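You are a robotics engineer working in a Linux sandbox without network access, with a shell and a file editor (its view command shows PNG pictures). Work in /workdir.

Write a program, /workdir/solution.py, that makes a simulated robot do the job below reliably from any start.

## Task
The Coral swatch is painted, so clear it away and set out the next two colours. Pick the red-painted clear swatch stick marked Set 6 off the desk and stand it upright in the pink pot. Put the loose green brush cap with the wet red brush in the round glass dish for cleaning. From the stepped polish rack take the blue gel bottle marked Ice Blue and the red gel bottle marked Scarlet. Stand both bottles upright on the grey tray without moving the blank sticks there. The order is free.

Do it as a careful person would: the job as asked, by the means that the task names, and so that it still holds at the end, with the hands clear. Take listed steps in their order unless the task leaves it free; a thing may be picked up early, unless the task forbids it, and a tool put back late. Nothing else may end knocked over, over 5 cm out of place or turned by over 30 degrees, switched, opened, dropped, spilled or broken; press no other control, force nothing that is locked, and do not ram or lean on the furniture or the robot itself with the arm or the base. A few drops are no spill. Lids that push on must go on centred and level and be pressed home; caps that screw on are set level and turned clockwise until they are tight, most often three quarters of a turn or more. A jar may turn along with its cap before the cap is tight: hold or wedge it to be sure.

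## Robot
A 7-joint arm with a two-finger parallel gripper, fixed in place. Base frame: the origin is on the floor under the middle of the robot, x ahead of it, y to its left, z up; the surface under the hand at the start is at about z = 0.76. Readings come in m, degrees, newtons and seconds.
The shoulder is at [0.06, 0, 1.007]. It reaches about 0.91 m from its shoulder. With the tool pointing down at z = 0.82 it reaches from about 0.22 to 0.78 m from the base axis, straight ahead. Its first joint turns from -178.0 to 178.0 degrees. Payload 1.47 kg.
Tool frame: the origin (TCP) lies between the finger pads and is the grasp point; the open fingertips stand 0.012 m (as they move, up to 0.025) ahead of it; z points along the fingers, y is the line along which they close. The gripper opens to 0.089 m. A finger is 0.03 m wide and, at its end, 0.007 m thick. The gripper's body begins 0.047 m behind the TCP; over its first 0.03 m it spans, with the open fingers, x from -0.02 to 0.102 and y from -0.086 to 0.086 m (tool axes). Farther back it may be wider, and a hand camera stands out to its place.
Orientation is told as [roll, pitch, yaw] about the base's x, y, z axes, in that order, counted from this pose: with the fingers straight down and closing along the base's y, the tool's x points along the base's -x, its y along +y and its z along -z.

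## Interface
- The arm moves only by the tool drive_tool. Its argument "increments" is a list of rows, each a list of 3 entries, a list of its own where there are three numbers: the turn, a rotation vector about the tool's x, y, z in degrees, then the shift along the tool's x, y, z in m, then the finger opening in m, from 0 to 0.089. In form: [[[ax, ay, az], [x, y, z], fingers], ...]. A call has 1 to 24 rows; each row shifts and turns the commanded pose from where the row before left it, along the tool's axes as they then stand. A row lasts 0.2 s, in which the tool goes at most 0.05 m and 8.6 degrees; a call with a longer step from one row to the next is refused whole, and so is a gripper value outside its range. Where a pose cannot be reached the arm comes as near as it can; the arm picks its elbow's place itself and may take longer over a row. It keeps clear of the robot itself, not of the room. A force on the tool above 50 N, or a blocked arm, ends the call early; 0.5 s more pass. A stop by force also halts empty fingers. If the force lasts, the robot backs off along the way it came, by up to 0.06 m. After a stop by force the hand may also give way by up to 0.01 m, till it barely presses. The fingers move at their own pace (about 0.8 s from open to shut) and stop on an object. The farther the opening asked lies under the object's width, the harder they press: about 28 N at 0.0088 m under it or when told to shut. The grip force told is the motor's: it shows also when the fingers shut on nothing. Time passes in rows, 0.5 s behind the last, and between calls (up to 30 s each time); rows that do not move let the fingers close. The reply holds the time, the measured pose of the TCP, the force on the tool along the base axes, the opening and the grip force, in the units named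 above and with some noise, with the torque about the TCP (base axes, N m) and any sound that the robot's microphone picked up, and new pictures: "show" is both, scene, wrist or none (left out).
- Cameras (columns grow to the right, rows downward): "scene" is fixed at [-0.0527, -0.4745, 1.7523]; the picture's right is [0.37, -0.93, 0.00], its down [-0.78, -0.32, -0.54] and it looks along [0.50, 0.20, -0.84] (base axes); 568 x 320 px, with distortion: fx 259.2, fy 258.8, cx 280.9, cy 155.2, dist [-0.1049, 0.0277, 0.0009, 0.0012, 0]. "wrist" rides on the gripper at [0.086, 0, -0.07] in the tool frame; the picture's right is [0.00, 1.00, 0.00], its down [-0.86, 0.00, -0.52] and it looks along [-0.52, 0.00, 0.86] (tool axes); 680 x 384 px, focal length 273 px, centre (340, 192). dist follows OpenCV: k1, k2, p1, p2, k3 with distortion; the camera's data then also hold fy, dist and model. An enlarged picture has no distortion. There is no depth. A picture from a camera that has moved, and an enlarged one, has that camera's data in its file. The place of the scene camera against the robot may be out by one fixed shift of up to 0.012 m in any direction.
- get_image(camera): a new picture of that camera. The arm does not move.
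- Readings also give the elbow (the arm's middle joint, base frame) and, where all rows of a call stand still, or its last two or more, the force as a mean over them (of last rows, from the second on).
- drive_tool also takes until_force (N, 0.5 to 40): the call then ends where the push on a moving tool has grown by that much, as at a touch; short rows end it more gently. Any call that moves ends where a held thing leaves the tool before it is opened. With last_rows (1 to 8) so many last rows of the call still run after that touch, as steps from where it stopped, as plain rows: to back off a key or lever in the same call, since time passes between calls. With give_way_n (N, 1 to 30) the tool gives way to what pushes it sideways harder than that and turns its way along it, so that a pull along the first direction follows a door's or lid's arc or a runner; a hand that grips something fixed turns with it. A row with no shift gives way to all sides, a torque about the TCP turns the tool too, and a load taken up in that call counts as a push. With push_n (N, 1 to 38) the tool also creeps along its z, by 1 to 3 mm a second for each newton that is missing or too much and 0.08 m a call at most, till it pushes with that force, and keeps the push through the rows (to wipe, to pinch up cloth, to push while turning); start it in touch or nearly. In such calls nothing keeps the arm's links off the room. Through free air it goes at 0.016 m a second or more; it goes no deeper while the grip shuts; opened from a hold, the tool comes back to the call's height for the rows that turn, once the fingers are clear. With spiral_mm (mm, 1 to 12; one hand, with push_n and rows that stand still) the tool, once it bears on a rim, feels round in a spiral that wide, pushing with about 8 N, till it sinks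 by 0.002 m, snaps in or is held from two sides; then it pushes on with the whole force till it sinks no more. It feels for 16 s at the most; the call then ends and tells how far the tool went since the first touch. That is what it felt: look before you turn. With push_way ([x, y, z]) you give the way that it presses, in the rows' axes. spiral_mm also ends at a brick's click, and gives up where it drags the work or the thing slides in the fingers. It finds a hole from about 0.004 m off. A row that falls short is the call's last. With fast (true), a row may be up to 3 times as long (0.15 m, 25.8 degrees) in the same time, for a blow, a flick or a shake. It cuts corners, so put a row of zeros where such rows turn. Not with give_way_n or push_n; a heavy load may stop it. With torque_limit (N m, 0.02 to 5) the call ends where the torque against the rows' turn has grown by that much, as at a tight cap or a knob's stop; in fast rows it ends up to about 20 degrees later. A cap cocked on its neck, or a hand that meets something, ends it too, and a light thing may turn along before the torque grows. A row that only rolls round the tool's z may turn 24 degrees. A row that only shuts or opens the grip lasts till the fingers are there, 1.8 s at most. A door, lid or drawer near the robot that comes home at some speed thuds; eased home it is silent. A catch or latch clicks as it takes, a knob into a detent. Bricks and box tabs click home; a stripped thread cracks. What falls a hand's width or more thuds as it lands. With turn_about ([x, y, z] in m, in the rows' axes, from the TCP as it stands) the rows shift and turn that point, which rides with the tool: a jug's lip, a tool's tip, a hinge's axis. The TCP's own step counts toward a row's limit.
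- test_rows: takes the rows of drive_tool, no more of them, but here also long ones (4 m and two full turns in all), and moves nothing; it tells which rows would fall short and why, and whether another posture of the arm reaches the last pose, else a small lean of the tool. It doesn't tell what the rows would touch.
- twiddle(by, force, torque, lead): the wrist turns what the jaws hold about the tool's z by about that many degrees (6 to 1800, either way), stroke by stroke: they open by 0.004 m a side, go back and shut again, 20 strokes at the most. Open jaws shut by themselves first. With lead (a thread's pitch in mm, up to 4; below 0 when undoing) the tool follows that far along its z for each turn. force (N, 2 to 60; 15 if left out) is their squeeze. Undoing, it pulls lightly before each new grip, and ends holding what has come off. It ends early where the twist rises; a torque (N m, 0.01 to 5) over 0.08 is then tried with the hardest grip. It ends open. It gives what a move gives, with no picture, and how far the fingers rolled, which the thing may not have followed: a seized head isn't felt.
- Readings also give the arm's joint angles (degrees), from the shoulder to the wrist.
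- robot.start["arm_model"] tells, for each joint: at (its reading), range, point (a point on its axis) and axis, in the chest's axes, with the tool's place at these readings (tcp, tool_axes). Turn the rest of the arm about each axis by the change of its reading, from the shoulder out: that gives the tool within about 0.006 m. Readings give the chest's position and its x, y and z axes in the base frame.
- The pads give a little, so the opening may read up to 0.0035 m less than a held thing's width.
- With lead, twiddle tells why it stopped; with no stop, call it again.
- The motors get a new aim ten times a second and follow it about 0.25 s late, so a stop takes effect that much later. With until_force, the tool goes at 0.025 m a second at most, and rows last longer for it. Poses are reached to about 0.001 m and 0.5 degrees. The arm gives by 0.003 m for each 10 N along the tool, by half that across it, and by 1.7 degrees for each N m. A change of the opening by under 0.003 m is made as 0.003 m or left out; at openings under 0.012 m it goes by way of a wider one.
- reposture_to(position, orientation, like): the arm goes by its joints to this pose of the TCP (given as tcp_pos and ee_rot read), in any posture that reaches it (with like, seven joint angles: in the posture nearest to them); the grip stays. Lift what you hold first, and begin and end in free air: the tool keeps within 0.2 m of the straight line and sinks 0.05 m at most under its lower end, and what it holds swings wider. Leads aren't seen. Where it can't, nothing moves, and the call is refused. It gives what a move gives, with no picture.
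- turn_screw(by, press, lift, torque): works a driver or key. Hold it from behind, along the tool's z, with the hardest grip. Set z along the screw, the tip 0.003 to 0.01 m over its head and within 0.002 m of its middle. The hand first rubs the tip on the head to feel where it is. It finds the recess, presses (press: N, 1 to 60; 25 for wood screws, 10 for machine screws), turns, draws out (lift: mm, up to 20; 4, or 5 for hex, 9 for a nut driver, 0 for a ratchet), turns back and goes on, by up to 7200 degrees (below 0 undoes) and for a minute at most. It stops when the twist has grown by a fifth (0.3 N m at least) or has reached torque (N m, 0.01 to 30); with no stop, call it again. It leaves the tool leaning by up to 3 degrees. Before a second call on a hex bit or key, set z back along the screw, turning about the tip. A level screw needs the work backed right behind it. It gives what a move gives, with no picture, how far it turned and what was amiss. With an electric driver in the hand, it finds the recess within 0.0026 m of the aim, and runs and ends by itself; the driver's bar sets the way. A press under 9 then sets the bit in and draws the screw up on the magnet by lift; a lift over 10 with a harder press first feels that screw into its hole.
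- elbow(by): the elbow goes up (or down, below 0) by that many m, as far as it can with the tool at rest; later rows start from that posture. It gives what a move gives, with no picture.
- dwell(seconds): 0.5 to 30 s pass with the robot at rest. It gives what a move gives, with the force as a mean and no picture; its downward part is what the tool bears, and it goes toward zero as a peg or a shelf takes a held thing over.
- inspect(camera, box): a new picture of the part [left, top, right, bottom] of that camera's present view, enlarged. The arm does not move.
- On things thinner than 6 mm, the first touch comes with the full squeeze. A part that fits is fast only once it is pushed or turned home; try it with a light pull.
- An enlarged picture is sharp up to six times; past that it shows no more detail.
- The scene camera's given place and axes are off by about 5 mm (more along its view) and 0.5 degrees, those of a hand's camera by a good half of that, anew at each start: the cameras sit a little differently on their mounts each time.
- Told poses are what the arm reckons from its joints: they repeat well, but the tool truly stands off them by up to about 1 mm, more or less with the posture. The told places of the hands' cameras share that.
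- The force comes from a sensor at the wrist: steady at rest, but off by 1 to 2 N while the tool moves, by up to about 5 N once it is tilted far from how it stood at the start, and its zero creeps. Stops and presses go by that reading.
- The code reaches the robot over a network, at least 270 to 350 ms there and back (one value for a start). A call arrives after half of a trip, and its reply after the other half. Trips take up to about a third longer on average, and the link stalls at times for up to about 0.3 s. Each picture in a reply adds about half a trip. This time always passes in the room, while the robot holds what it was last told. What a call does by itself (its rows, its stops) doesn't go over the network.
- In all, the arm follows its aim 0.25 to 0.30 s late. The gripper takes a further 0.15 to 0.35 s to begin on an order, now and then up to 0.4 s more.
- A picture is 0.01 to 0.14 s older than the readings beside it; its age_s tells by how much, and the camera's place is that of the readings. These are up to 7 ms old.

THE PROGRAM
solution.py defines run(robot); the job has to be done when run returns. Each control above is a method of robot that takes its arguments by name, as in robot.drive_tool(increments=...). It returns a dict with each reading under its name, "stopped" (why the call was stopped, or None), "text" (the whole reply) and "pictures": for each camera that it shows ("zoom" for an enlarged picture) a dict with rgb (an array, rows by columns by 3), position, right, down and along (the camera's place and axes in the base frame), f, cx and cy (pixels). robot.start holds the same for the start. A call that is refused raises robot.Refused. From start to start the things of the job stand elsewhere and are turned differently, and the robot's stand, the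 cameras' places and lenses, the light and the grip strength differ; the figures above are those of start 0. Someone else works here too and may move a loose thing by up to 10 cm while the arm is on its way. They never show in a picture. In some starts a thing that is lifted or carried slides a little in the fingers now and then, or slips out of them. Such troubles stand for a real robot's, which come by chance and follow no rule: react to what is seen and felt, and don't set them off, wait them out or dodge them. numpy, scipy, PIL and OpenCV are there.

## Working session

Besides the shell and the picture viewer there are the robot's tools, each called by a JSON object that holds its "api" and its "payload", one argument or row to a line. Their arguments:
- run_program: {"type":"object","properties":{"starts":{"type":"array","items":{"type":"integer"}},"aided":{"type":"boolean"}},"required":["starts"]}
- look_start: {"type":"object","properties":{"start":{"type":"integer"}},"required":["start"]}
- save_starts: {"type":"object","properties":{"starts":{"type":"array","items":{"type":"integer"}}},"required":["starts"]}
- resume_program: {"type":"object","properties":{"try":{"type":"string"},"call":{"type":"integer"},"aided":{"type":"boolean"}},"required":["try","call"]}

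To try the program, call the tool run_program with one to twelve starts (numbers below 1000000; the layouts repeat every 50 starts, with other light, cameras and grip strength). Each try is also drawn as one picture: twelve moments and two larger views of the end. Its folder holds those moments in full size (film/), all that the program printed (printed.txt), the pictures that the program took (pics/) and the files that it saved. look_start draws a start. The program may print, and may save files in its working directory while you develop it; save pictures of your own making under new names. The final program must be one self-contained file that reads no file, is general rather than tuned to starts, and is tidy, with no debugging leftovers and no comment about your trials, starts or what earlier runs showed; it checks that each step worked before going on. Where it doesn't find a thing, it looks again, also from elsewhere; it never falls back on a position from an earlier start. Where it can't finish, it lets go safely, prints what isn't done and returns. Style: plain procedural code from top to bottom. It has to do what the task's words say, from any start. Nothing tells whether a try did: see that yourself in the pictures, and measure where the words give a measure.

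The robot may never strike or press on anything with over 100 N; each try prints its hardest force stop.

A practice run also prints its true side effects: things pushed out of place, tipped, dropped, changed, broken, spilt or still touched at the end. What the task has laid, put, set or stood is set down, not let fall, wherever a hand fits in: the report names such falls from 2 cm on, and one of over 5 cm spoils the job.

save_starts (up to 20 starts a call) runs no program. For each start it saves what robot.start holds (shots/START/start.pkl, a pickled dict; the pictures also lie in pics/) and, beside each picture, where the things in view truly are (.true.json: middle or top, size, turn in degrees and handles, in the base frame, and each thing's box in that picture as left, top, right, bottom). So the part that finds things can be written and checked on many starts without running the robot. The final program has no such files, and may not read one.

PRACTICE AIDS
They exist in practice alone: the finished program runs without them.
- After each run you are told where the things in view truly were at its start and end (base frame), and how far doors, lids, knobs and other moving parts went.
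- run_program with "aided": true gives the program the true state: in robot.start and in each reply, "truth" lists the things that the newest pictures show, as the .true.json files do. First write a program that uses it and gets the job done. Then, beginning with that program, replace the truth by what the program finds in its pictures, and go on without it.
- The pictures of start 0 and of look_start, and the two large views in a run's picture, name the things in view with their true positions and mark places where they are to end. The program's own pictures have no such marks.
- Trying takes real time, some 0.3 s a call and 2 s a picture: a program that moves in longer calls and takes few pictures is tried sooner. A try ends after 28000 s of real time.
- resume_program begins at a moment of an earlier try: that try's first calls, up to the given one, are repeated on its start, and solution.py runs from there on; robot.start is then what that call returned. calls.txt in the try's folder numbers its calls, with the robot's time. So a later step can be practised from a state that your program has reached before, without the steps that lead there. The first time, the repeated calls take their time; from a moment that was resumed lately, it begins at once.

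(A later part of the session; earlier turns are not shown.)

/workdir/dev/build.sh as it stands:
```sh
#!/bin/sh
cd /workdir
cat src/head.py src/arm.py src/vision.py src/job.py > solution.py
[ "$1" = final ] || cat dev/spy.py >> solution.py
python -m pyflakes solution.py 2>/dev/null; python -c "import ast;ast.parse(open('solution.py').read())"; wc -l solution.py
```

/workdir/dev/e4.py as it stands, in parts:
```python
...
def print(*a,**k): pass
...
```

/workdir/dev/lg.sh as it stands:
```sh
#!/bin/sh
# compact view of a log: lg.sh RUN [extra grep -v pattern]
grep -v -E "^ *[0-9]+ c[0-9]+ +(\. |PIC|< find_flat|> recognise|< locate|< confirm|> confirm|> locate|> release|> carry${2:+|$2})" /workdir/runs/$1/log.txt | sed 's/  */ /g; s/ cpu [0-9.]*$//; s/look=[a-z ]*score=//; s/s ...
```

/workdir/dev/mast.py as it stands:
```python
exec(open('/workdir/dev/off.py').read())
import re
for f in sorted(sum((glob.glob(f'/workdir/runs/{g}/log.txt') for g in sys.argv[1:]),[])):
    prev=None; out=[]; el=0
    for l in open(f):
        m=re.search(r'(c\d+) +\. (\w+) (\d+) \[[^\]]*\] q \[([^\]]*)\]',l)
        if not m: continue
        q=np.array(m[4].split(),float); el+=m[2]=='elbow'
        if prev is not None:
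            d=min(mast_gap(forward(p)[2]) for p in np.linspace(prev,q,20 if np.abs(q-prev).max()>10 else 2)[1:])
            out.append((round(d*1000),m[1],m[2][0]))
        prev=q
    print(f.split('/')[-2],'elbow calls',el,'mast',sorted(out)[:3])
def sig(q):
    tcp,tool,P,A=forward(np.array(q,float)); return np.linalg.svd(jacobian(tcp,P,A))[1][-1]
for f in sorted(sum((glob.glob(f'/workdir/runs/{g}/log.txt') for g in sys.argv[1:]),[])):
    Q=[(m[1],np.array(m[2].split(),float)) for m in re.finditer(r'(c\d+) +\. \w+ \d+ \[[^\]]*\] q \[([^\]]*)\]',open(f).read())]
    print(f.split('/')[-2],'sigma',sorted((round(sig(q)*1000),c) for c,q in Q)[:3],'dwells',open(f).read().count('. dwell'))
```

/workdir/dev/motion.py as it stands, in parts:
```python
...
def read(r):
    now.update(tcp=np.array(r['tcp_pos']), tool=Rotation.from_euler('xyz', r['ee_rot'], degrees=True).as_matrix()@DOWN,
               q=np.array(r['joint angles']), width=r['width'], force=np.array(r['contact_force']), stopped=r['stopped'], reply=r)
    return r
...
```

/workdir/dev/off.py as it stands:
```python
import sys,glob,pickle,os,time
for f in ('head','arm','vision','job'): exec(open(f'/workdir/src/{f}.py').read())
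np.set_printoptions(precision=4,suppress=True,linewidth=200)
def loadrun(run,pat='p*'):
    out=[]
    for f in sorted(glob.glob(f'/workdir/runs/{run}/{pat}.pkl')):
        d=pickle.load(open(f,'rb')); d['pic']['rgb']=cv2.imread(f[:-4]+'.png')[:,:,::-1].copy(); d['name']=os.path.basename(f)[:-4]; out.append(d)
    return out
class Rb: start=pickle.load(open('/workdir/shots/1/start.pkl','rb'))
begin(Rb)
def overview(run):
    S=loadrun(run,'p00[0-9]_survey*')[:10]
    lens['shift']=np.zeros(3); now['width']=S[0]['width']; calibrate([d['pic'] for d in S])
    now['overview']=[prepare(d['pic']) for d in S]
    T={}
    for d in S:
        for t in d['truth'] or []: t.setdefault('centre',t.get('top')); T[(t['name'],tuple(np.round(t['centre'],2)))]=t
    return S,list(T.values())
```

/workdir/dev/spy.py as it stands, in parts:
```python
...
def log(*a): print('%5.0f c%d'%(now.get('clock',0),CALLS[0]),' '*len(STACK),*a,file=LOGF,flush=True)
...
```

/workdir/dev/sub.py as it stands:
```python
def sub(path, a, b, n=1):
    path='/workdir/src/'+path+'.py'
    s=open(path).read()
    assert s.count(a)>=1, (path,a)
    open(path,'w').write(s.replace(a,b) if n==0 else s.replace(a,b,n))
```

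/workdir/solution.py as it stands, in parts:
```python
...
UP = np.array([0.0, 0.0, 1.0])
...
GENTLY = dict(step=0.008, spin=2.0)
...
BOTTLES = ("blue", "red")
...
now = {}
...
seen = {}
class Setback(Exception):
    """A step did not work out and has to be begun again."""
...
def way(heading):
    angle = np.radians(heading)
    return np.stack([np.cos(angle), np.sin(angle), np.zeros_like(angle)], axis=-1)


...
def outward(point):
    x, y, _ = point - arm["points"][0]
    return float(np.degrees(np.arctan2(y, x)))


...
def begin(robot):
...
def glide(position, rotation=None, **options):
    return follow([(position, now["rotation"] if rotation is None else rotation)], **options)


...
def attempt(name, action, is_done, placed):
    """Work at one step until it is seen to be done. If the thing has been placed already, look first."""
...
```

```bash
cd /workdir; grep -v "find_flat\|PIC" runs/046_start115/log.txt | grep -E " c(6[6-9]|[7-9][0-9]|1[0-9][0-9]) " | grep -v "recognise\|fit_disc\|locate" | cut -c1-190 | head -120
```

```text
  368 c66     . drive 24 [ 0.5893 -0.0078  0.8809] q [-10.   6.  10. 143.   2.  -4.  -3.] F [-1.0, -0.8, 0.3] w 0.0644 27.4  
  374 c67     . drive 24 [ 0.5901 -0.0077  0.8345] q [ -6.  14.   6. 143.   2. -12.  -3.] F [-1.0, -0.7, 0.5] w 0.0644 28.0  
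  378 c68     . drive 24 [ 0.5905 -0.0074  0.8059] q [ -6.  19.   5. 142.   2. -17.  -3.] F [-0.9, -0.8, 1.0] w 0.0644 27.9 stopped in row 17: the force on the tool changed by as much  
  379 c69     . drive 5 [ 0.59   -0.007   0.8059] q [ -6.  19.   5. 143.   2. -17.  -3.] F [-1.3, -0.7, 1.5] w 0.0644 28.4 stopped in row 3: the force on the tool changed by as much a 
  379 c69    < set_down = True  cpu 0.0
  379 c69    > release 0.0764 [0.   0.   0.03]
  381 c70     . drive 1 [ 0.5901 -0.0069  0.8059] q [ -6.  19.   5. 143.   2. -17.  -3.] F [-1.0, -0.8, 0.7] w 0.0762 0.0  
  382 c71     . drive 2 [ 0.5901 -0.0069  0.8059] q [ -6.  19.   5. 143.   2. -17.  -3.] F [-0.9, -0.8, 0.9] w 0.0762 0.1  
  384 c72     . drive 4 [ 0.5894 -0.0076  0.8362] q [ -6.  14.   6. 143.   2. -12.  -3.] F [-1.0, -0.8, 0.4] w 0.0762 0.1  
  385 c73     . drive 4 [ 0.5887 -0.0076  0.9798] q [-12.  -7.  12. 138.   7.  15.  -7.] F [-1.0, -0.8, 0.2] w 0.0762 0.0  
  385 c73   > choose_spot False
  388 c74     . repos 0 [ 0.5556 -0.5707  0.9797] q [-48.  37.  -1.  76.   1.  37.  -1.] F [-0.8, -0.6, 0.3] w 0.0762 0.0  
  389 c75     . drive 1 [ 0.5556 -0.5696  0.9801] q [-48.  36.  -1.  76.   1.  36.  -1.] F [-0.5, -0.6, 0.4] w 0.0762 0.0  
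  390 c76     . drive 1 [ 0.5557 -0.5696  0.9801] q [-48.  36.  -1.  76.   1.  36.  -1.] F [-0.6, -0.7, 0.5] w 0.0888 0.1  
  391 c77     . drive 2 [ 0.5557 -0.5696  0.9801] q [-48.  36.  -1.  76.   1.  36.  -1.] F [-0.7, -0.5, 0.5] w 0.0888 0.0  
  392 c78     . drive 2 [ 0.5564 -0.5704  0.9303] q [-48.  39.  -1.  80.   1.  30.  -0.] F [-0.9, -0.3, 0.9] w 0.0888 0.0  
  392 c80   < choose_spot = [ 0.5285 -0.5556  0.764 ]  cpu 0.4
  395 c81    . drive 2 [ 0.556  -0.5701  0.9796] q [-48.  37.  -2.  76.   1.  37.  -0.] F [-0.4, -0.8, -0.1] w 0.0888 0.1  
  398 c82    . repos 0 [0.7283 0.0806 0.981 ] q [  5.  19.   4. 120.   6. -14.  -6.] F [-1.4, -0.7, 0.9] w 0.0888 0.1  
  400 c83    . drive 1 [0.7276 0.0813 0.9811] q [  5.  19.   4. 120.   6. -14.  -6.] F [-1.1, -0.8, 0.6] w 0.0888 0.0  
  401 c84    . drive 1 [0.7284 0.0818 0.9812] q [  6.  19.   2. 120.   7. -14.  -7.] F [-1.1, -0.6, 0.5] w 0.0888 0.1  
  404 c87    . repos 0 [0.7756 0.0609 1.0035] q [ -4.  27.   6.  90.  32.  32. -53.] F [-0.8, -0.9, 0.7] w 0.0888 0.0  
  405 c88    . drive 1 [0.7751 0.0612 1.0031] q [ -4.  27.   6.  90.  32.  32. -53.] F [-1.0, -0.6, 0.2] w 0.0888 0.0  
  406 c89    . drive 1 [0.7761 0.0605 1.0029] q [ -4.  27.   6.  90.  32.  32. -53.] F [-1.1, -0.8, 0.2] w 0.0888 0.0  
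  411 c92    . repos 0 [0.7331 0.0854 0.9817] q [  7.  20.   0. 119.   2. -13.  -2.] F [-1.0, -0.8, 0.6] w 0.0888 0.0  
  412 c93    . drive 1 [0.733  0.0855 0.9816] q [  7.  20.   0. 119.   2. -13.  -2.] F [-1.0, -0.8, 0.5] w 0.0888 0.1  
  413 c94    . drive 1 [0.7325 0.086  0.9811] q [  6.  20.   2. 119.   2. -14.  -2.] F [-1.2, -0.6, 0.5] w 0.0888 0.1  
  417 c97    . repos 0 [0.7803 0.0652 1.0035] q [ -3.  28.   6.  88.  32.  33. -53.] F [-0.8, -0.8, 0.1] w 0.0888 0.0  
  418 c98    . drive 1 [0.7804 0.0648 1.0032] q [ -3.  28.   6.  88.  32.  33. -53.] F [-0.9, -0.8, 0.2] w 0.0888 0.1  
  419 c99    . drive 1 [0.7804 0.0647 1.0032] q [ -3.  28.   6.  89.  32.  32. -53.] F [-0.9, -0.8, 0.3] w 0.0888 0.0  
  422 c102    . repos 0 [ 0.5877 -0.1472  1.0103] q [-13.  -5.  -2. 128.  -0.  26.   0.] F [-0.8, -0.7, 0.5] w 0.0888 0.1  
  423 c103    . drive 1 [ 0.5881 -0.1468  1.0103] q [-13.  -5.  -2. 128.  -0.  26.   0.] F [-0.7, -0.8, 0.6] w 0.0888 0.1  
  424 c104    . drive 1 [ 0.5872 -0.1466  1.0111] q [-13.  -5.  -2. 128.  -1.  26.   1.] F [-0.7, -0.8, 0.8] w 0.0888 0.2  
  427 c108    . repos 0 [ 0.6301 -0.1557  1.015 ] q [-20.  11.   2. 100.   8.  55. -31.] F [-0.8, -0.6, 0.3] w 0.0888 0.1  
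  428 c109    . drive 1 [ 0.63   -0.1556  1.0148] q [-20.  11.   2. 100.   8.  55. -31.] F [-0.7, -0.6, 0.3] w 0.0888 0.1  
  429 c110    . drive 1 [ 0.63   -0.1556  1.0148] q [-20.  11.   2. 100.   8.  55. -31.] F [-0.7, -0.7, 0.3] w 0.0888 0.0  
  429 c113    > survey
  433 c114     . repos 0 [ 0.2733 -0.3386  1.0599] q [-56. -24.  -2. 128.  -1.  66.   1.] F [-0.4, -0.4, 0.2] w 0.0888 0.2  
  435 c115     . drive 1 [ 0.272  -0.3391  1.0602] q [-56. -24.  -2. 128.  -1.  66.   1.] F [-0.3, -0.6, 0.2] w 0.0888 0.1  
  437 c117     . repos 0 [ 0.3962 -0.1776  1.0606] q [-28. -32.   0. 135.   0.  61.   0.] F [-0.4, -0.8, 0.3] w 0.0888 0.0  
  438 c118     . drive 1 [ 0.396  -0.1781  1.0604] q [-28. -31.   0. 135.   0.  61.   0.] F [-0.6, -0.9, 0.3] w 0.0888 0.0  
  441 c120     . repos 0 [0.4401 0.0131 1.0597] q [  2. -32.   0. 135.  -0.  61.   0.] F [-0.6, -0.9, 0.5] w 0.0888 0.0  
  442 c121     . drive 1 [0.44   0.013  1.0597] q [  2. -32.   0. 135.  -0.  61.   0.] F [-0.6, -0.9, 0.3] w 0.0888 0.2  
  444 c123     . repos 0 [0.3823 0.2013 1.0599] q [ 33. -32.  -0. 135.  -0.  61.   0.] F [-0.7, -0.8, 0.1] w 0.0888 0.1  
  445 c124     . drive 1 [0.3828 0.2006 1.0598] q [ 33. -32.  -1. 135.  -0.  61.   0.] F [-0.8, -0.8, 0.2] w 0.0888 0.2  
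  448 c126     . repos 0 [0.6465 0.125  1.0599] q [ 14.  -2.  -2. 125.   0.  12.  -0.] F [-1.2, -1.1, 0.4] w 0.0888 0.1  
  450 c127     . drive 1 [0.6466 0.1249 1.06  ] q [ 14.  -2.  -2. 125.   0.  12.  -0.] F [-1.3, -1.0, 0.4] w 0.0888 0.0  
  452 c129     . repos 0 [ 0.6312 -0.1839  1.0595] q [ -2.  -2. -16. 125.  -3.  12.   2.] F [-1.1, -1.0, 0.5] w 0.0888 0.1  
  454 c130     . drive 1 [ 0.6306 -0.1852  1.0597] q [ -2.  -2. -16. 125.  -2.  13.   2.] F [-1.1, -0.7, 0.4] w 0.0888 0.0  
  456 c132     . repos 0 [0.5758 0.0635 1.0597] q [  6. -13.   1. 128.   0.  34.  -0.] F [-0.9, -0.9, 0.2] w 0.0888 0.1  
  457 c133     . drive 1 [0.5763 0.0634 1.0597] q [  6. -13.   1. 128.   0.  34.  -0.] F [-1.1, -0.8, 0.3] w 0.0888 0.2  
  459 c135     . repos 0 [ 0.538  -0.2038  1.0594] q [-22. -13.  -1. 128.   0.  34.  -0.] F [-0.9, -0.7, 0.7] w 0.0888 0.0  
  460 c136     . drive 1 [ 0.5388 -0.203   1.0594] q [-22. -13.  -1. 128.   0.  34.  -0.] F [-1.0, -0.8, 0.6] w 0.0888 0.1  
  463 c138     . repos 0 [ 0.4087 -0.3852  1.0596] q [-49. -13.   1. 128.   0.  34.  -0.] F [-0.7, -0.6, 0.6] w 0.0888 0.1  
  465 c139     . drive 1 [ 0.4081 -0.3863  1.0594] q [-49. -13.   0. 128.   0.  34.  -0.] F [-0.8, -0.6, 0.5] w 0.0888 0.0  
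  468 c141     . repos 0 [ 0.2391 -0.4885  1.0592] q [-68. -13.  -2. 128.  -1.  34.   1.] F [-0.5, -0.5, 0.5] w 0.0888 0.0  
  469 c142     . drive 1 [ 0.2375 -0.4888  1.0595] q [-68. -13.  -2. 128.  -1.  34.   1.] F [-0.6, -0.4, 0.5] w 0.0888 0.0  
  476 c144    . repos 0 [0.5584 0.0228 1.0109] q [  2. -15.   0. 138.   0.  26.  -0.] F [-1.1, -0.8, 0.5] w 0.0888 0.2  
  478 c145    . drive 1 [0.5584 0.0227 1.0108] q [  2. -15.   0. 138.   0.  26.  -0.] F [-1.1, -0.8, 0.4] w 0.0888 0.0  
  479 c146    . drive 1 [0.5584 0.0227 1.0108] q [  2. -15.   0. 138.   0.  26.  -0.] F [-1.2, -0.8, 0.5] w 0.0888 0.0  
  479 c150   > take_fallen red
  479 c150    > triangulate red
  482 c151     . drive 2 [0.5556 0.0729 1.0109] q [  2. -14.   7. 137.  -4.  27.  10.] F [-1.0, -0.8, 0.5] w 0.0888 0.1  
  485 c154     . drive 3 [ 0.56   -0.0267  1.0105] q [  2. -14.  -6. 137.   4.  27. -10.] F [-1.0, -0.4, 0.7] w 0.0888 0.1  
  485 c156    < triangulate = {look=fallen red score=0.6505 place=[0.5877 0.0108 0.791 ] heading=270}  cpu 0.4
  485 c156    > lay_in_the_open red arr
  485 c156     > take_lying red (0.017,90,0)
  490 c157      . repos 0 [ 0.6039 -0.0064  0.9804] q [ 3. 14. -4. 98.  1. 68. -1.] F [-0.8, -0.4, 0.1] w 0.0888 0.1  
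  491 c158      . drive 1 [ 0.6035 -0.0065  0.9802] q [ 3. 14. -4. 98.  1. 68. -1.] F [-0.8, -0.5, 0.1] w 0.0888 0.1  
  492 c159      . drive 1 [ 0.6034 -0.0062  0.9804] q [ 3. 14. -4. 98.  1. 69. -1.] F [-0.6, -0.4, 0.1] w 0.077 0.1  
  493 c160      . drive 2 [ 0.6034 -0.0062  0.9804] q [ 2. 14. -4. 98.  1. 69. -1.] F [-0.7, -0.4, 0.1] w 0.077 0.1  
  495 c161      . drive 4 [ 0.6026 -0.0054  0.8397] q [ -1.  22.   0. 109.  -0.  48.  -1.] F [-0.5, -0.3, 0.4] w 0.077 0.0  
  499 c162      . drive 21 [ 0.6026 -0.0057  0.7965] q [ -1.  27.   0. 111.  -0.  42.  -1.] F [-1.0, 0.0, 1.0] w 0.077 0.1 stopped in row 17: the force on the tool changed by as much  
  500 c163      . drive 1 [ 0.6025 -0.0058  0.8008] q [ -1.  26.   0. 111.  -0.  43.  -1.] F [-0.6, -0.5, -0.1] w 0.077 0.1  
  506 c164      . drive 1 [ 0.6025 -0.0057  0.8007] q [ -1.  26.   0. 111.  -0.  43.  -1.] F [-0.6, -0.4, 0.0] w 0.0644 28.3  
  507 c165      . drive 2 [ 0.6025 -0.0057  0.8007] q [ -1.  26.   0. 111.  -0.  43.  -1.] F [-0.6, -0.4, 0.2] w 0.0644 27.8  
  507 c165     > carry [ 0.4454 -0.091   0.7765] R[-11.   0.] 0.13 (0.44,0.56) False
  509 c166      . drive 4 [ 0.6027 -0.0063  0.8897] q [ -1.  18.   0. 106.   0.  55.  -1.] F [-0.5, -0.4, -0.4] w 0.0644 28.0  
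  510 c167      . drive 4 [ 0.5473 -0.0598  0.8893] q [ -4.   9.  -3. 119.   1.  52.  -2.] F [-0.6, -0.2, -0.6] w 0.0644 28.4  
  512 c168      . drive 4 [ 0.488 -0.101  0.89 ] q [ -8.   0.  -6. 130.   0.  49.  -3.] F [-0.4, -0.1, -0.3] w 0.0644 27.7  
  513 c169      . drive 2 [ 0.4454 -0.0913  0.8893] q [ -8.  -8.  -6. 140.  -1.  48.  -2.] F [-0.4, -0.3, -0.1] w 0.0644 28.0  
  515 c170     . drive 5 [ 0.4451 -0.0911  0.8006] q [ -7.   4.  -6. 144.   1.  32.  -3.] F [-0.4, -0.3, -0.1] w 0.0644 27.9  
  515 c170     > set_down 0.035 1.5
  518 c171      . drive 18 [ 0.4449 -0.091   0.7809] q [ -8.   7.  -6. 144.   2.  29.  -4.] F [-0.5, -0.5, 0.9] w 0.0644 28.1 stopped in row 13: the force on the tool changed by as much  
  520 c172      . drive 5 [ 0.4449 -0.091   0.7809] q [ -8.   7.  -6. 144.   2.  29.  -4.] F [-0.4, -0.5, 0.4] w 0.0644 28.4 stopped in row 3: the force on the tool changed by as much a 
  520 c172     < set_down = True  cpu 0.0
  520 c172     > release 0.077 [0.   0.   0.03]
  521 c173      . drive 1 [ 0.4449 -0.091   0.7809] q [ -8.   7.  -6. 144.   2.  29.  -4.] F [-0.3, -0.5, 0.3] w 0.0773 0.0  
  522 c174      . drive 2 [ 0.4449 -0.091   0.7809] q [ -8.   7.  -6. 144.   2.  29.  -4.] F [-0.4, -0.5, 0.4] w 0.0773 0.2  
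  524 c175      . drive 4 [ 0.4446 -0.0908  0.8103] q [ -7.   2.  -6. 144.   1.  34.  -3.] F [-0.4, -0.4, -0.2] w 0.0773 0.1  
  526 c176      . drive 5 [ 0.4445 -0.0913  0.9794] q [ -7. -15.  -6. 130.  -1.  65.  -1.] F [-0.3, -0.2, -0.4] w 0.0773 0.1  
  528 c177     . repos 0 [ 0.4202 -0.0686  1.0142] q [-11. -39.  -0. 151.  -0.  46.   0.] F [-1.1, -0.5, 0.4] w 0.0773 0.0  
  528 c178     . drive 1 [ 0.4206 -0.0688  1.0144] q [-10. -39.  -0. 151.  -0.  46.   0.] F [-0.7, -0.8, 0.3] w 0.0773 0.0  
  530 c179     . drive 1 [ 0.4206 -0.0688  1.0144] q [-10. -39.  -0. 151.  -0.  46.   0.] F [-0.6, -0.9, 0.2] w 0.0888 0.0  
  531 c180     . drive 2 [ 0.4206 -0.0688  1.0144] q [-10. -39.  -0. 151.  -0.  46.   0.] F [-0.7, -0.9, 0.3] w 0.0888 0.2  
  532 c181     . drive 1 [ 0.4217 -0.0692  1.0145] q [-11. -39.  -0. 151.  -0.  45.   0.] F [-0.7, -0.8, 0.3] w 0.0888 0.0  
  532 c185    > triangulate red
  536 c186     . drive 2 [ 0.4305 -0.0198  1.0143] q [ -9. -39.   6. 150.   1.  45.   8.] F [-0.5, -0.9, 0.3] w 0.0888 0.1  
  538 c189     . drive 3 [ 0.4114 -0.1183  1.014 ] q [-12. -39.  -7. 150.  -2.  45.  -7.] F [-0.7, -0.8, 0.2] w 0.0888 0.0  
  538 c191    < triangulate = {look=fallen red score=0.6578 place=[ 0.4344 -0.071   0.774 ] heading=261}  cpu 0.5
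  538 c191    > take_lying red (0.044,0,-30)
  542 c192     . repos 0 [ 0.4279 -0.1148  0.9799] q [-22.  -8. -10. 126.  26.  77.  57.] F [-0.4, -0.3, -0.3] w 0.0888 0.1  
  543 c193     . drive 1 [ 0.4277 -0.1144  0.9798] q [-22.  -9. -10. 126.  26.  77.  57.] F [-0.6, -0.3, -0.2] w 0.0888 0.1  
  545 c194     . drive 1 [ 0.4277 -0.1144  0.9798] q [-22.  -9. -10. 126.  26.  77.  57.] F [-0.6, -0.4, -0.1] w 0.0355 0.2  
  546 c195     . drive 2 [ 0.4277 -0.1144  0.9798] q [-22.  -9. -10. 126.  26.  77.  57.] F [-0.6, -0.3, -0.2] w 0.0355 0.2  
  548 c196     . drive 4 [ 0.4278 -0.1127  0.8361] q [-21.   5. -10. 136.  35.  56.  44.] F [-0.6, -0.5, -0.1] w 0.0355 0.0  
  552 c197     . drive 20 [ 0.4279 -0.1133  0.7886] q [-21.  12.  -9. 137.  40.  51.  38.] F [-1.1, -0.4, 0.8] w 0.0355 0.2 stopped in row 18: the force on the tool changed by as much  
  553 c198     . drive 1 [ 0.428  -0.113   0.7898] q [-21.  12.  -9. 137.  40.  51.  39.] F [-0.9, -0.5, -0.1] w 0.0355 0.1  
  555 c199     . drive 1 [ 0.428  -0.1128  0.7899] q [-21.  12.  -9. 137.  40.  51.  38.] F [-0.7, -0.5, -0.1] w 0.0152 28.0  
```

```bash
cd /workdir; cat > dev/drift.py <<'E'
import re,sys,glob,numpy as np
for d in sorted(glob.glob('/workdir/runs/'+sys.argv[1])):
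    try: L=open(d+'/log.txt').read().split('\n')
    except: continue
    out=[]
    for i,l in enumerate(L):
        m=re.search(r'^ *\d+ c\d+( +)> carry \[([^\]]*)\]',l)
        if m:
            ind=len(m.group(1)); goal=np.array(m.group(2).split(),float); last=None
            for k in L[i+1:]:
                mm=re.search(r'^ *\d+ c\d+( +)\. \w+ \d+ \[([^\]]*)\]',k)
                if mm and len(mm.group(1))>ind: last=np.array(mm.group(2).split(),float)
                else: break
            if last is not None: out.append(np.round((last-goal)[:2]*1000,1).tolist())
    print(d.split('/')[-1],out)
E
python dev/drift.py '0[234][2767]_*'
```

```text
022_start52 [[23.8, -187.8], [23.5, -192.1], [54.9, -203.4], [21.5, -2.8]]
026_start52 [[2.3, 0.2], [-0.1, 1.1], [1.0, 0.3]]
027_start53 [[-0.7, 1.9], [-0.5, 2.2], [0.4, 0.2], [-0.7, -1.3], [-0.6, 0.9], [0.1, 0.9]]
027_start54 [[-0.5, 0.5], [0.1, 0.8], [1.6, 0.9], [-2.2, 0.9]]
027_start56 [[-0.4, 0.3], [-0.7, 0.9], [0.2, 1.2], [1.5, -1.2]]
027_start57 [[0.6, 0.1], [0.0, 0.4], [1.4, -0.3], [0.0, -0.4]]
027_start58 [[0.0, -1.0], [0.2, 0.4], [0.8, 0.6], [2.4, -0.2]]
027_start59 [[-1.8, 0.3], [0.2, 0.4], [4.2, -1.6], [-1.1, -0.9]]
027_start60 [[3.4, 0.3], [1.9, 1.5], [-2.2, -0.1], [0.4, -1.2]]
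027_start62 [[-0.2, 0.9], [-0.8, 1.1], [-1.5, 0.1], [-3.2, 1.8]]
032_start50 [[0.5, -0.5], [0.1, 0.4], [1.7, -0.8], [-0.8, 0.5]]
032_start54 [[0.0, -0.1], [-0.3, 0.5], [-2.2, 0.3], [2.6, -1.4]]
032_start55 [[0.3, -1.2], [1.5, 1.2], [1.0, 0.0], [3.3, -0.2]]
032_start56 [[0.1, 0.6], [-0.7, 1.2], [0.4, -0.3], [0.2, 0.6]]
032_start61 [[0.1, 1.7], [-2.7, 1.2], [1.5, -0.6]]
032_start63 [[1.4, 1.4], [0.5, 0.0], [2.4, -0.4], [-0.8, 0.2]]
032_start64 [[2.0, 0.0], [0.5, 0.6], [2.3, -0.4], [-3.0, 1.4]]
032_start65 [[0.4, 0.2], [43.3, -49.1], [-0.3, -0.4], [218.3, -122.5], [52.5, -50.4], [-44.1, -4.1], [28.3, -40.1], [-0.4, 0.1], [27.5, -40.5], [0.0, 0.6], [127.5, -56.1], [1.6, -0.3]]
036_start61 [[-2.5, 0.0], [0.0, 0.6], [0.5, -0.8], [3.0, -2.0]]
037_start10 [[1.4, -0.2], [2.4, 0.8], [0.6, 0.7], [1.8, -1.8], [-0.7, 0.4]]
037_start113 [[-0.1, 1.7], [0.7, 0.6], [-2.6, 1.5], [-1.6, -0.1]]
037_start52 [[0.9, 0.6], [-0.9, 0.3], [-1.3, 0.4], [0.3, -0.5]]
037_start64 [[0.4, -0.1], [-0.1, -0.1], [-0.5, -0.1], [0.5, -2.0]]
037_start65 [[-1.1, -1.0], [-0.5, 1.6], [5.3, -1.4], [1.6, -1.9], [1.6, -1.1], [0.3, 1.1]]
042_start65 [[0.2, -0.4], [0.0, 1.1], [-1.4, 0.6], [-0.9, -0.4]]
046_start115 [[136.0, 74.6], [-245.5, -84.6], [0.0, -0.3], [-0.2, -0.6]]
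```

```bash
cd /workdir; cat dev/sub.py
python - <<'E'
import sys; sys.path.insert(0,'dev')
from sub import sub
sub('arm','''    rows, ends = [], []
    position, rotation = now["position"], now["rotation"]
''','''    rows, ends, length = [], [], 0
    position, rotation = now["position"], now["rotation"]
''')
sub('arm','''        shift = (goal - position) / count
''','''        shift = (goal - position) / count
        length += np.linalg.norm(goal - position)
''')
sub('arm','''now["position"]) > 0.006
                 or''','''now["position"]) > 0.006 + 0.01 * length
                 or''')
sub('arm','''            raise Setback(now["stopped"] or "the arm fell short")
    return False
''','''            raise Setback(now["stopped"] or "the arm fell short")
    if length > 0.08:
        # Rows count along the tool's axes, so a small error of its orientation adds up over a long way.
        now["position"] = now["tcp"]
    return False
''')
sub('job','''(0.46, 0.56), name == "stick", **GENTLY)''','''(0.46, 0.56), upright, **GENTLY)''')
sub('job','''        position, rotation = now["origin"]
        with contextlib.suppress(Setback):
            if apart''','''        position, rotation = now["origin"]
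        upright = seen[name]["look"] not in BOTTLES
        with contextlib.suppress(Setback):
            if apart''')
sub('job','''(0.44, 0.56), False, step=0.03, spin=6)''','''(0.44, 0.56), True, step=0.03, spin=6)''')
E
cat > dev/x9.py <<'E'

_stand=stand_in_pot; _release=release
def release(opening,back):
    if STACK and STACK[-1]=='stand_in_pot' and 'bad' not in now:
        now['bad']=1; pot=seen['pot']['place']
        glide(now['position']+UP*0.004); glide(now['position']+way(outward(pot)+BAD)*0.014+way(outward(pot))*0.0165,step=0.002); glide(now['position']-UP*0.008,step=0.001,touch=0.8)
    _release(opening,back)
def _run(robot):
    begin(robot)
    print(attempt('stick',put_stick_in_pot,stick_is_done,False))
E
dev/build.sh; cat dev/x9.py >> solution.py; echo "BAD=0" >> solution.py
```

```text
def sub(path, a, b, n=1):
    path='/workdir/src/'+path+'.py'
    s=open(path).read()
    assert s.count(a)>=1, (path,a)
    open(path,'w').write(s.replace(a,b) if n==0 else s.replace(a,b,n))
1328 solution.py
```

{"api": "run_program", "payload": {
  "starts": [16],
  "aided": true
}}

```text
start 16: the program ran to its end; ended at 216 s after 123 calls; force stops 0; side effects: none; picture: runs/047_start16/film.png
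truly, at the start (base frame, m): swatch stick middle [0.32, -0.296, 0.762], turned -107.0 degrees; brush pot middle [0.299, 0.122, 0.798], turned 35.0 degrees; gel polish bottle middle [0.84, 0.179, 0.785], turned -121.0 degrees; swatch tray top [0.58, -0.595, 0.763], turned -90.0 degrees; gel polish bottle middle [0.908, 0.138, 0.817], turned -106.0 degrees; brush cap middle [0.566, -0.336, 0.768], turned 16.0 degrees; glass dish middle [0.323, -0.575, 0.775], turned -7.0 degrees; marker pen middle [0.501, -0.061, 0.766], turned 17.0 degrees; marker cap middle [0.517, -0.112, 0.766], turned 17.0 degrees; gel polish box lid middle [0.614, -0.058, 0.779], turned to -0.0 degrees (shut 0.0, open 150.0); gel polish box middle [0.616, -0.057, 0.769], turned -72.0 degrees
truly, at the end (base frame, m): swatch stick middle [0.283, 0.105, 0.814], turned -132.0 degrees; brush pot middle [0.301, 0.12, 0.798], turned 32.0 degrees; gel polish bottle middle [0.84, 0.179, 0.785], turned -121.0 degrees; swatch tray top [0.58, -0.595, 0.763], turned -90.0 degrees; gel polish bottle middle [0.908, 0.138, 0.817], turned -106.0 degrees; brush cap middle [0.566, -0.336, 0.768], turned 16.0 degrees; glass dish middle [0.323, -0.575, 0.775], turned -7.0 degrees; emery board middle [0.5, 0.18, 0.762], turned -82.0 degrees; marker pen middle [0.501, -0.061, 0.766], turned 17.0 degrees; gel brush middle [0.543, 0.34, 0.764], turned -9.0 degrees; gel polish box lid middle [0.614, -0.058, 0.779], turned to -0.0 degrees (shut 0.0, open 150.0); gel polish box middle [0.616, -0.057, 0.769], turned -72.0 degrees; liner brush middle [0.6, 0.367, 0.764], turned 7.0 degrees; jar lid middle [0.72, 0.15, 0.781], turned -90.0 degrees; nail tip case lid middle [0.719, 0.22, 0.779], turned to -0.0 degrees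 (shut 0.0, open 115.0); nail tip case middle [0.72, 0.22, 0.769], turned -90.0 degrees
truly, parts that move: gel polish box lid turns from 0 (shut) to 150 (open) degrees: -0 at the start, -0 to -0 on the way, -0 at the end; nail tip case lid turns from 0 (shut) to 115 (open) degrees: -0 at the start, -0 to -0 on the way, -0 at the end; ten second key slides from 0 (shut) to 2 (open) mm: -0 at the start, -0 to -0 on the way, -0 at the end; thirty second key slides from 0 (shut) to 2 (open) mm: -0 at the start, -0 to -0 on the way, -0 at the end; sixty second key slides from 0 (shut) to 2 (open) mm: -0 at the start, -0 to -0 on the way, -0 at the end; low heat key slides from 0 (shut) to 2 (open) mm: -0 at the start, -0 to -0 on the way, -0 at the end
True
t 214.3 pics 32 cpu 23
```

```bash
cd /workdir; dev/lg.sh 047_start16 | tail -32; grep -A30 "> straighten" runs/047_start16/log.txt | cut -c1-170 | head -40
```

```text
 0 c0 > attempt stick fn fn False
 0 c0 > survey
 49 c35 < recognise = {0.748 [0.2996 0.123 0.835 ] h0} TRUE [0.299, 0.122, 0.798] yaw 35.0 tilt 0
 56 c40 < recognise = {0.8625 [ 0.3237 -0.5739 0.791 ] h0} TRUE [0.323, -0.575, 0.775] yaw -7.0 tilt 0
 72 c46 < recognise = {0.9573 [ 0.3269 -0.2754 0.761 ] h73} TRUE [0.32, -0.296, 0.762] yaw -107.0 tilt 0
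 72 c46 > pinch 0.066 52
 86 c54 < recognise = {0.9606 [ 0.3271 -0.2757 0.761 ] h72.6} TRUE [0.32, -0.296, 0.762] yaw -107.0 tilt 0
 97 c60 < pinch = [ 0.3131 -0.3202 0.7872]
 100 c62 INHAND swatch stick [-5. -0. 36.] tilt 0 w 0.0104
 100 c62 > foot_in_hand pic
 100 c62 < foot_in_hand = [0.0272 0.0004 0.0773]
 100 c62 > stand_in_pot [0.0272 0.0004 0.0773] 38
 136 c70 INHAND swatch stick [-4. -0. 35.] tilt 84 w 0.0104
 136 c71 < recognise = {0.7051 [0.2988 0.1224 0.835 ] h0} TRUE [0.299, 0.122, 0.798] yaw 35.0 tilt 0
 136 c71 > foot_in_hand pic
 136 c71 < foot_in_hand = [ 0.0264 -0.0001 0.0763]
 157 c80 > stick_in_pot
 164 c87 < recognise = {0.7297 [0.3018 0.1216 0.835 ] h0} TRUE [0.301, 0.12, 0.798] yaw 32.0 tilt 0
 164 c88 < find_stick_in_pot pic [0.3018 0.1216 0.835 ] = {0.6408 h213.7 lean=35.41 foot=[0.3234 0.1313 0.764 ] up=[-0.4819 -0.3217 0.815 ]} TRUE [0.299, 0.115, 0.806] ya
 164 c88 < stick_in_pot = {0.6408 h213.7 lean=35.41 foot=[0.3234 0.1313 0.764 ] up=[-0.4819 -0.3217 0.815 ]}
 172 c94 < recognise = {0.7453 [0.3018 0.1213 0.835 ] h0} TRUE [0.301, 0.12, 0.798] yaw 32.0 tilt 0
 172 c94 > stick_in_pot
 176 c99 < recognise = {0.7305 [0.302 0.1213 0.835 ] h0} TRUE [0.301, 0.12, 0.798] yaw 32.0 tilt 0
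 176 c100 < find_stick_in_pot pic [0.302 0.1213 0.835 ] = {0.6488 h213.6 lean=35.3 foot=[0.3234 0.131 0.764 ] up=[-0.4815 -0.3194 0.8161]} TRUE [0.299, 0.115, 0.806] yaw 
 176 c100 < stick_in_pot = {0.6488 h213.6 lean=35.3 foot=[0.3234 0.131 0.764 ] up=[-0.4815 -0.3194 0.8161]}
 176 c100 > straighten_stick {0.6488 h213.6 lean=35.3 foot=[0.3234 0.131 0.764 ] up=[-0.4815 -0.3194 0.8161]}
 206 c115 > stick_in_pot
 214 c122 < recognise = {0.7126 [0.3016 0.1212 0.835 ] h0} TRUE [0.301, 0.12, 0.798] yaw 32.0 tilt 0
 214 c123 < find_stick_in_pot pic [0.3016 0.1212 0.835 ] = {0.8838 h228.2 lean=9.58 foot=[0.2888 0.1123 0.764 ] up=[-0.111 -0.124 0.9861]} TRUE [0.283, 0.105, 0.814] yaw 
 214 c123 < stick_in_pot = {0.8838 h228.2 lean=9.58 foot=[0.2888 0.1123 0.764 ] up=[-0.111 -0.124 0.9861]}
 214 c123 < attempt = True
 214 c123 END {'shift': array([ 0.0003, 0.0002, -0.0011]), 'gain': array([1.0011, 0.9994, 1.0002], dtype=float32)}
  176 c100   > straighten_stick {score=0.6488 heading=213.6 lean=35.3 foot=[0.3234 0.131  0.764 ] up=[-0.4815 -0.3194  0.8161]}
  180 c101    . drive 1 [0.3262 0.1335 0.9797] q [ 26. -35.   1. 146.   1.  69.  -0.] F [-0.1, 0.1, -0.1] w 0.0888 0.1  
  183 c102    . repos 0 [0.2762 0.1    0.9798] q [ 81. -67. -38. 151. -35.  91.  30.] F [0.0, -0.1, 0.2] w 0.0888 0.0  
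  184 c103    . drive 1 [0.2763 0.1    0.98  ] q [ 81. -67. -38. 151. -35.  91.  30.] F [0.1, -0.1, -0.1] w 0.0888 0.1  
  186 c104    . drive 1 [0.2762 0.1    0.98  ] q [ 81. -67. -38. 151. -35.  91.  30.] F [0.1, 0.0, 0.1] w 0.0239 0.1  
  187 c105    . drive 2 [0.2762 0.1    0.98  ] q [ 81. -67. -38. 151. -35.  91.  30.] F [0.0, -0.1, 0.0] w 0.0239 0.2  
  188 c106    . drive 3 [0.2767 0.0996 0.8872] q [ 78. -66. -50. 163. -46.  78.  31.] F [-0.2, 0.0, 0.0] w 0.0239 0.0  
  191 c107    . drive 9 [0.2775 0.0997 0.8636] q [ 77. -64. -54. 166. -50.  73.  32.] F [0.2, 0.0, 0.1] w 0.0239 0.2  
  193 c108    . drive 1 [0.2775 0.0998 0.8637] q [ 77. -64. -54. 166. -50.  73.  32.] F [0.2, -0.2, 0.2] w 0.0097 18.7  
  194 c109    . drive 2 [0.2775 0.0998 0.8637] q [ 77. -64. -54. 166. -50.  73.  32.] F [0.0, 0.0, 0.2] w 0.0097 18.7  
  198 c110    . drive 17 [0.2901 0.1121 0.8824] q [109. -38. -75. 139. -29.  88.  25.] F [0.2, 0.0, -0.2] w 0.0097 18.4  
  201 c111    . drive 9 [0.2901 0.1126 0.8766] q [110. -38. -76. 139. -29.  87.  25.] F [0.4, 0.0, 0.2] w 0.0097 18.4 stopped in row 8: the force on the tool changed by a
  201 c111    > release 0.018 [0.   0.   0.04]
  202 c112     . drive 1 [0.2901 0.1127 0.8766] q [110. -38. -76. 139. -29.  87.  25.] F [0.2, 0.2, -0.2] w 0.0176 0.1  
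  203 c113     . drive 2 [0.2901 0.1127 0.8766] q [110. -38. -76. 139. -29.  87.  25.] F [0.4, 0.1, -0.2] w 0.0176 0.0  
  205 c114     . drive 5 [0.2901 0.1126 0.9171] q [106. -38. -69. 136. -26.  94.  24.] F [0.1, 0.1, -0.2] w 0.0176 0.0  
  206 c115     . drive 2 [0.2901 0.1122 0.9806] q [104. -40. -61. 129. -23. 104.  26.] F [-0.1, -0.2, -0.6] w 0.0176 0.1  
  206 c115   > stick_in_pot
  209 c116    . repos 0 [0.3271 0.1336 0.9802] q [ 26. -35.   0. 146.   0.  69.  -0.] F [0.1, -0.2, -0.1] w 0.0176 0.1  
  210 c117    . drive 1 [0.327  0.1336 0.9804] q [ 26. -35.   0. 146.   0.  69.  -0.] F [0.3, 0.0, -0.1] w 0.0176 0.0  
  212 c118    . drive 1 [0.327  0.1336 0.9803] q [ 26. -35.   0. 146.   0.  69.  -0.] F [0.0, 0.1, -0.1] w 0.0888 0.0  
  213 c119    . drive 2 [0.327  0.1336 0.9803] q [ 26. -35.   0. 146.   0.  69.  -0.] F [0.4, -0.2, 0.0] w 0.0888 0.1  
  214 c120    . drive 1 [0.3263 0.1337 0.953 ] q [ 26. -34.   1. 150.   0.  64.  -0.] F [0.0, -0.5, -0.1] w 0.0888 0.1  
  214 c120    > recognise pot [0.302  0.1213 0.835 ] 0.12
  214 c121     PIC p029_stick_stick_in_pot_rec
  214 c121     < find_flat pic pot [0.302  0.1213 0.835 ] 0.12 = {look=pot score=0.6922 place=[0.3017 0.1212 0.835 ] heading=0}  cpu 0.1
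  214 c122     PIC p030_stick_stick_in_pot_rec_z
  214 c122     < find_flat pic pot [0.3017 0.1212 0.835 ] 0.008 = {look=pot score=0.7126 place=[0.3016 0.1212 0.835 ] heading=0}  cpu 0.1
  214 c122    < recognise = {look=pot score=0.7126 place=[0.3016 0.1212 0.835 ] heading=0} TRUE [0.301, 0.12, 0.798] yaw 32.0 tilt 0 cpu 0.3
  214 c123    PIC p031_stick_stick_in_pot_z
  214 c123    < find_stick_in_pot pic [0.3016 0.1212 0.835 ] = {score=0.8838 heading=228.2 lean=9.58 foot=[0.2888 0.1123 0.764 ] up=[-0.111  -0.124   0.9861]} TRUE [0.283
```

```bash
cd /workdir; python dev/mast.py '047*'; dev/build.sh; cat dev/x9.py >> solution.py; echo "BAD=70" >> solution.py
```

```text
047_start16 elbow calls 0 mast [(93, 'c48', 'r'), (94, 'c42', 'r'), (96, 'c43', 'd')]
047_start16 sigma [(47, 'c13'), (47, 'c14'), (47, 'c16')] dwells 0
1328 solution.py
```

{"api": "run_program", "payload": {
  "starts": [17,18],
  "aided": true
}}

```text
start 17: the program ran to its end; ended at 349 s after 233 calls; force stops 0; side effects: none; picture: runs/048_start17/film.png
truly, at the start (base frame, m): swatch stick middle [0.373, -0.153, 0.762], turned 168.0 degrees; brush pot middle [0.243, 0.02, 0.798], turned 22.0 degrees; gel polish bottle middle [0.84, 0.179, 0.785], turned -121.0 degrees; swatch tray top [0.58, -0.595, 0.763], turned -90.0 degrees; gel polish bottle middle [0.908, 0.138, 0.817], turned -106.0 degrees; brush cap middle [0.566, -0.336, 0.768], turned 16.0 degrees; glass dish middle [0.301, -0.237, 0.775], turned 73.0 degrees; gel polish bottle middle [0.534, -0.451, 0.78], turned -104.0 degrees
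truly, at the end (base frame, m): swatch stick middle [0.234, 0.021, 0.807], turned 136.0 degrees; brush pot middle [0.244, 0.022, 0.798], turned 23.0 degrees; swatch tray top [0.58, -0.595, 0.763], turned -90.0 degrees; gel polish bottle middle [0.908, 0.138, 0.817], turned -106.0 degrees; brush cap middle [0.566, -0.336, 0.768], turned 16.0 degrees; glass dish middle [0.301, -0.237, 0.775], turned 73.0 degrees; marker pen middle [0.501, -0.061, 0.766], turned 17.0 degrees; emery board middle [0.5, 0.18, 0.762], turned -82.0 degrees; gel polish box lid middle [0.614, -0.058, 0.779], turned to -0.0 degrees (shut 0.0, open 150.0); gel polish box middle [0.616, -0.057, 0.769], turned -72.0 degrees
truly, parts that move: gel polish box lid turns from 0 (shut) to 150 (open) degrees: -0 at the start, -0 to -0 on the way, -0 at the end; nail tip case lid turns from 0 (shut) to 115 (open) degrees: -0 at the start, -0 to -0 on the way, -0 at the end; ten second key slides from 0 (shut) to 2 (open) mm: -0 at the start, -0 to -0 on the way, -0 at the end; thirty second key slides from 0 (shut) to 2 (open) mm: -0 at the start, -0 to -0 on the way, -0 at the end; sixty second key slides from 0 (shut) to 2 (open) mm: -0 at the start, -0 to -0 on the way, -0 at the end; low heat key slides from 0 (shut) to 2 (open) mm: -0 at the start, -0 to -0 on the way, -0 at the end
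Setback with the swatch stick: the swatch stick is no longer in sight.
Setback with the swatch stick: a place is out of reach.
Setback with the swatch stick: a place is out of reach.
Setback with the swatch stick: a place is out of reach.
Setback with the swatch stick: a place is out of reach.
Setback with the swatch stick: a place is out of reach.
Setback with the swatch stick: a place is out of reach.
False
t 348.9 pics 66 cpu 42

start 18: the program ran to its end; ended at 285 s after 188 calls; force stops 0; side effects: none; picture: runs/048_start18/film.png
truly, at the start (base frame, m): swatch stick middle [0.308, -0.27, 0.762], turned -25.0 degrees; brush pot middle [0.368, 0.083, 0.798], turned 132.0 degrees; gel polish bottle middle [0.84, 0.179, 0.785], turned -121.0 degrees; swatch tray top [0.58, -0.595, 0.763], turned -90.0 degrees; gel polish bottle middle [0.908, 0.138, 0.817], turned -106.0 degrees; brush cap middle [0.566, -0.336, 0.768], turned 16.0 degrees; glass dish middle [0.398, -0.541, 0.775], turned 39.0 degrees; marker pen middle [0.501, -0.061, 0.766], turned 17.0 degrees; marker cap middle [0.517, -0.112, 0.766], turned 17.0 degrees; gel polish box lid middle [0.614, -0.058, 0.779], turned to -0.0 degrees (shut 0.0, open 150.0); emery board middle [0.5, 0.18, 0.762], turned -82.0 degrees; gel polish box middle [0.616, -0.057, 0.769], turned -72.0 degrees
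truly, at the end (base frame, m): brush pot middle [0.368, 0.083, 0.798], turned 132.0 degrees; swatch tray top [0.58, -0.595, 0.763], turned -90.0 degrees; gel polish bottle middle [0.908, 0.138, 0.817], turned -106.0 degrees; brush cap middle [0.566, -0.336, 0.768], turned 16.0 degrees; glass dish middle [0.398, -0.541, 0.775], turned 39.0 degrees; low heat key middle [0.757, -0.222, 0.851], slid to -0.0 (shut 0.0, open 0.002); sixty second key middle [0.768, -0.201, 0.855], slid to -0.0 (shut 0.0, open 0.002); thirty second key middle [0.766, -0.18, 0.855], slid to -0.0 (shut 0.0, open 0.002); ten second key middle [0.751, -0.162, 0.851], slid to -0.0 (shut 0.0, open 0.002); nail lamp middle [0.785, -0.188, 0.807], turned -84.0 degrees; oil brush cap middle [0.754, -0.353, 0.803], turned -70.0 degrees; cuticle oil bottle middle [0.754, -0.354, 0.786], turned -70.0 degrees; gel polish bottle middle [0.618, -0.311, 0.78], turned -62.0 degrees; business card middle [0.667, -0.346, 0.76], turned -120.0 degrees; nail buffer middle [0.708, -0.052, 0.779], turned -87.0 degrees; brush cap middle [0.673, -0.42, 0.794], turned 3.0 degrees
truly, parts that move: gel polish box lid turns from 0 (shut) to 150 (open) degrees: -0 at the start, -0 to -0 on the way, -0 at the end; nail tip case lid turns from 0 (shut) to 115 (open) degrees: -0 at the start, -0 to -0 on the way, -0 at the end; ten second key slides from 0 (shut) to 2 (open) mm: -0 at the start, -0 to -0 on the way, -0 at the end; thirty second key slides from 0 (shut) to 2 (open) mm: -0 at the start, -0 to -0 on the way, -0 at the end; sixty second key slides from 0 (shut) to 2 (open) mm: -0 at the start, -0 to -0 on the way, -0 at the end; low heat key slides from 0 (shut) to 2 (open) mm: -0 at the start, -0 to -0 on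 the way, -0 at the end
Setback with the swatch stick: the fingers shut on nothing.
Setback with the swatch stick: the swatch stick is nowhere to be seen.
False
t 284.6 pics 43 cpu 34
```

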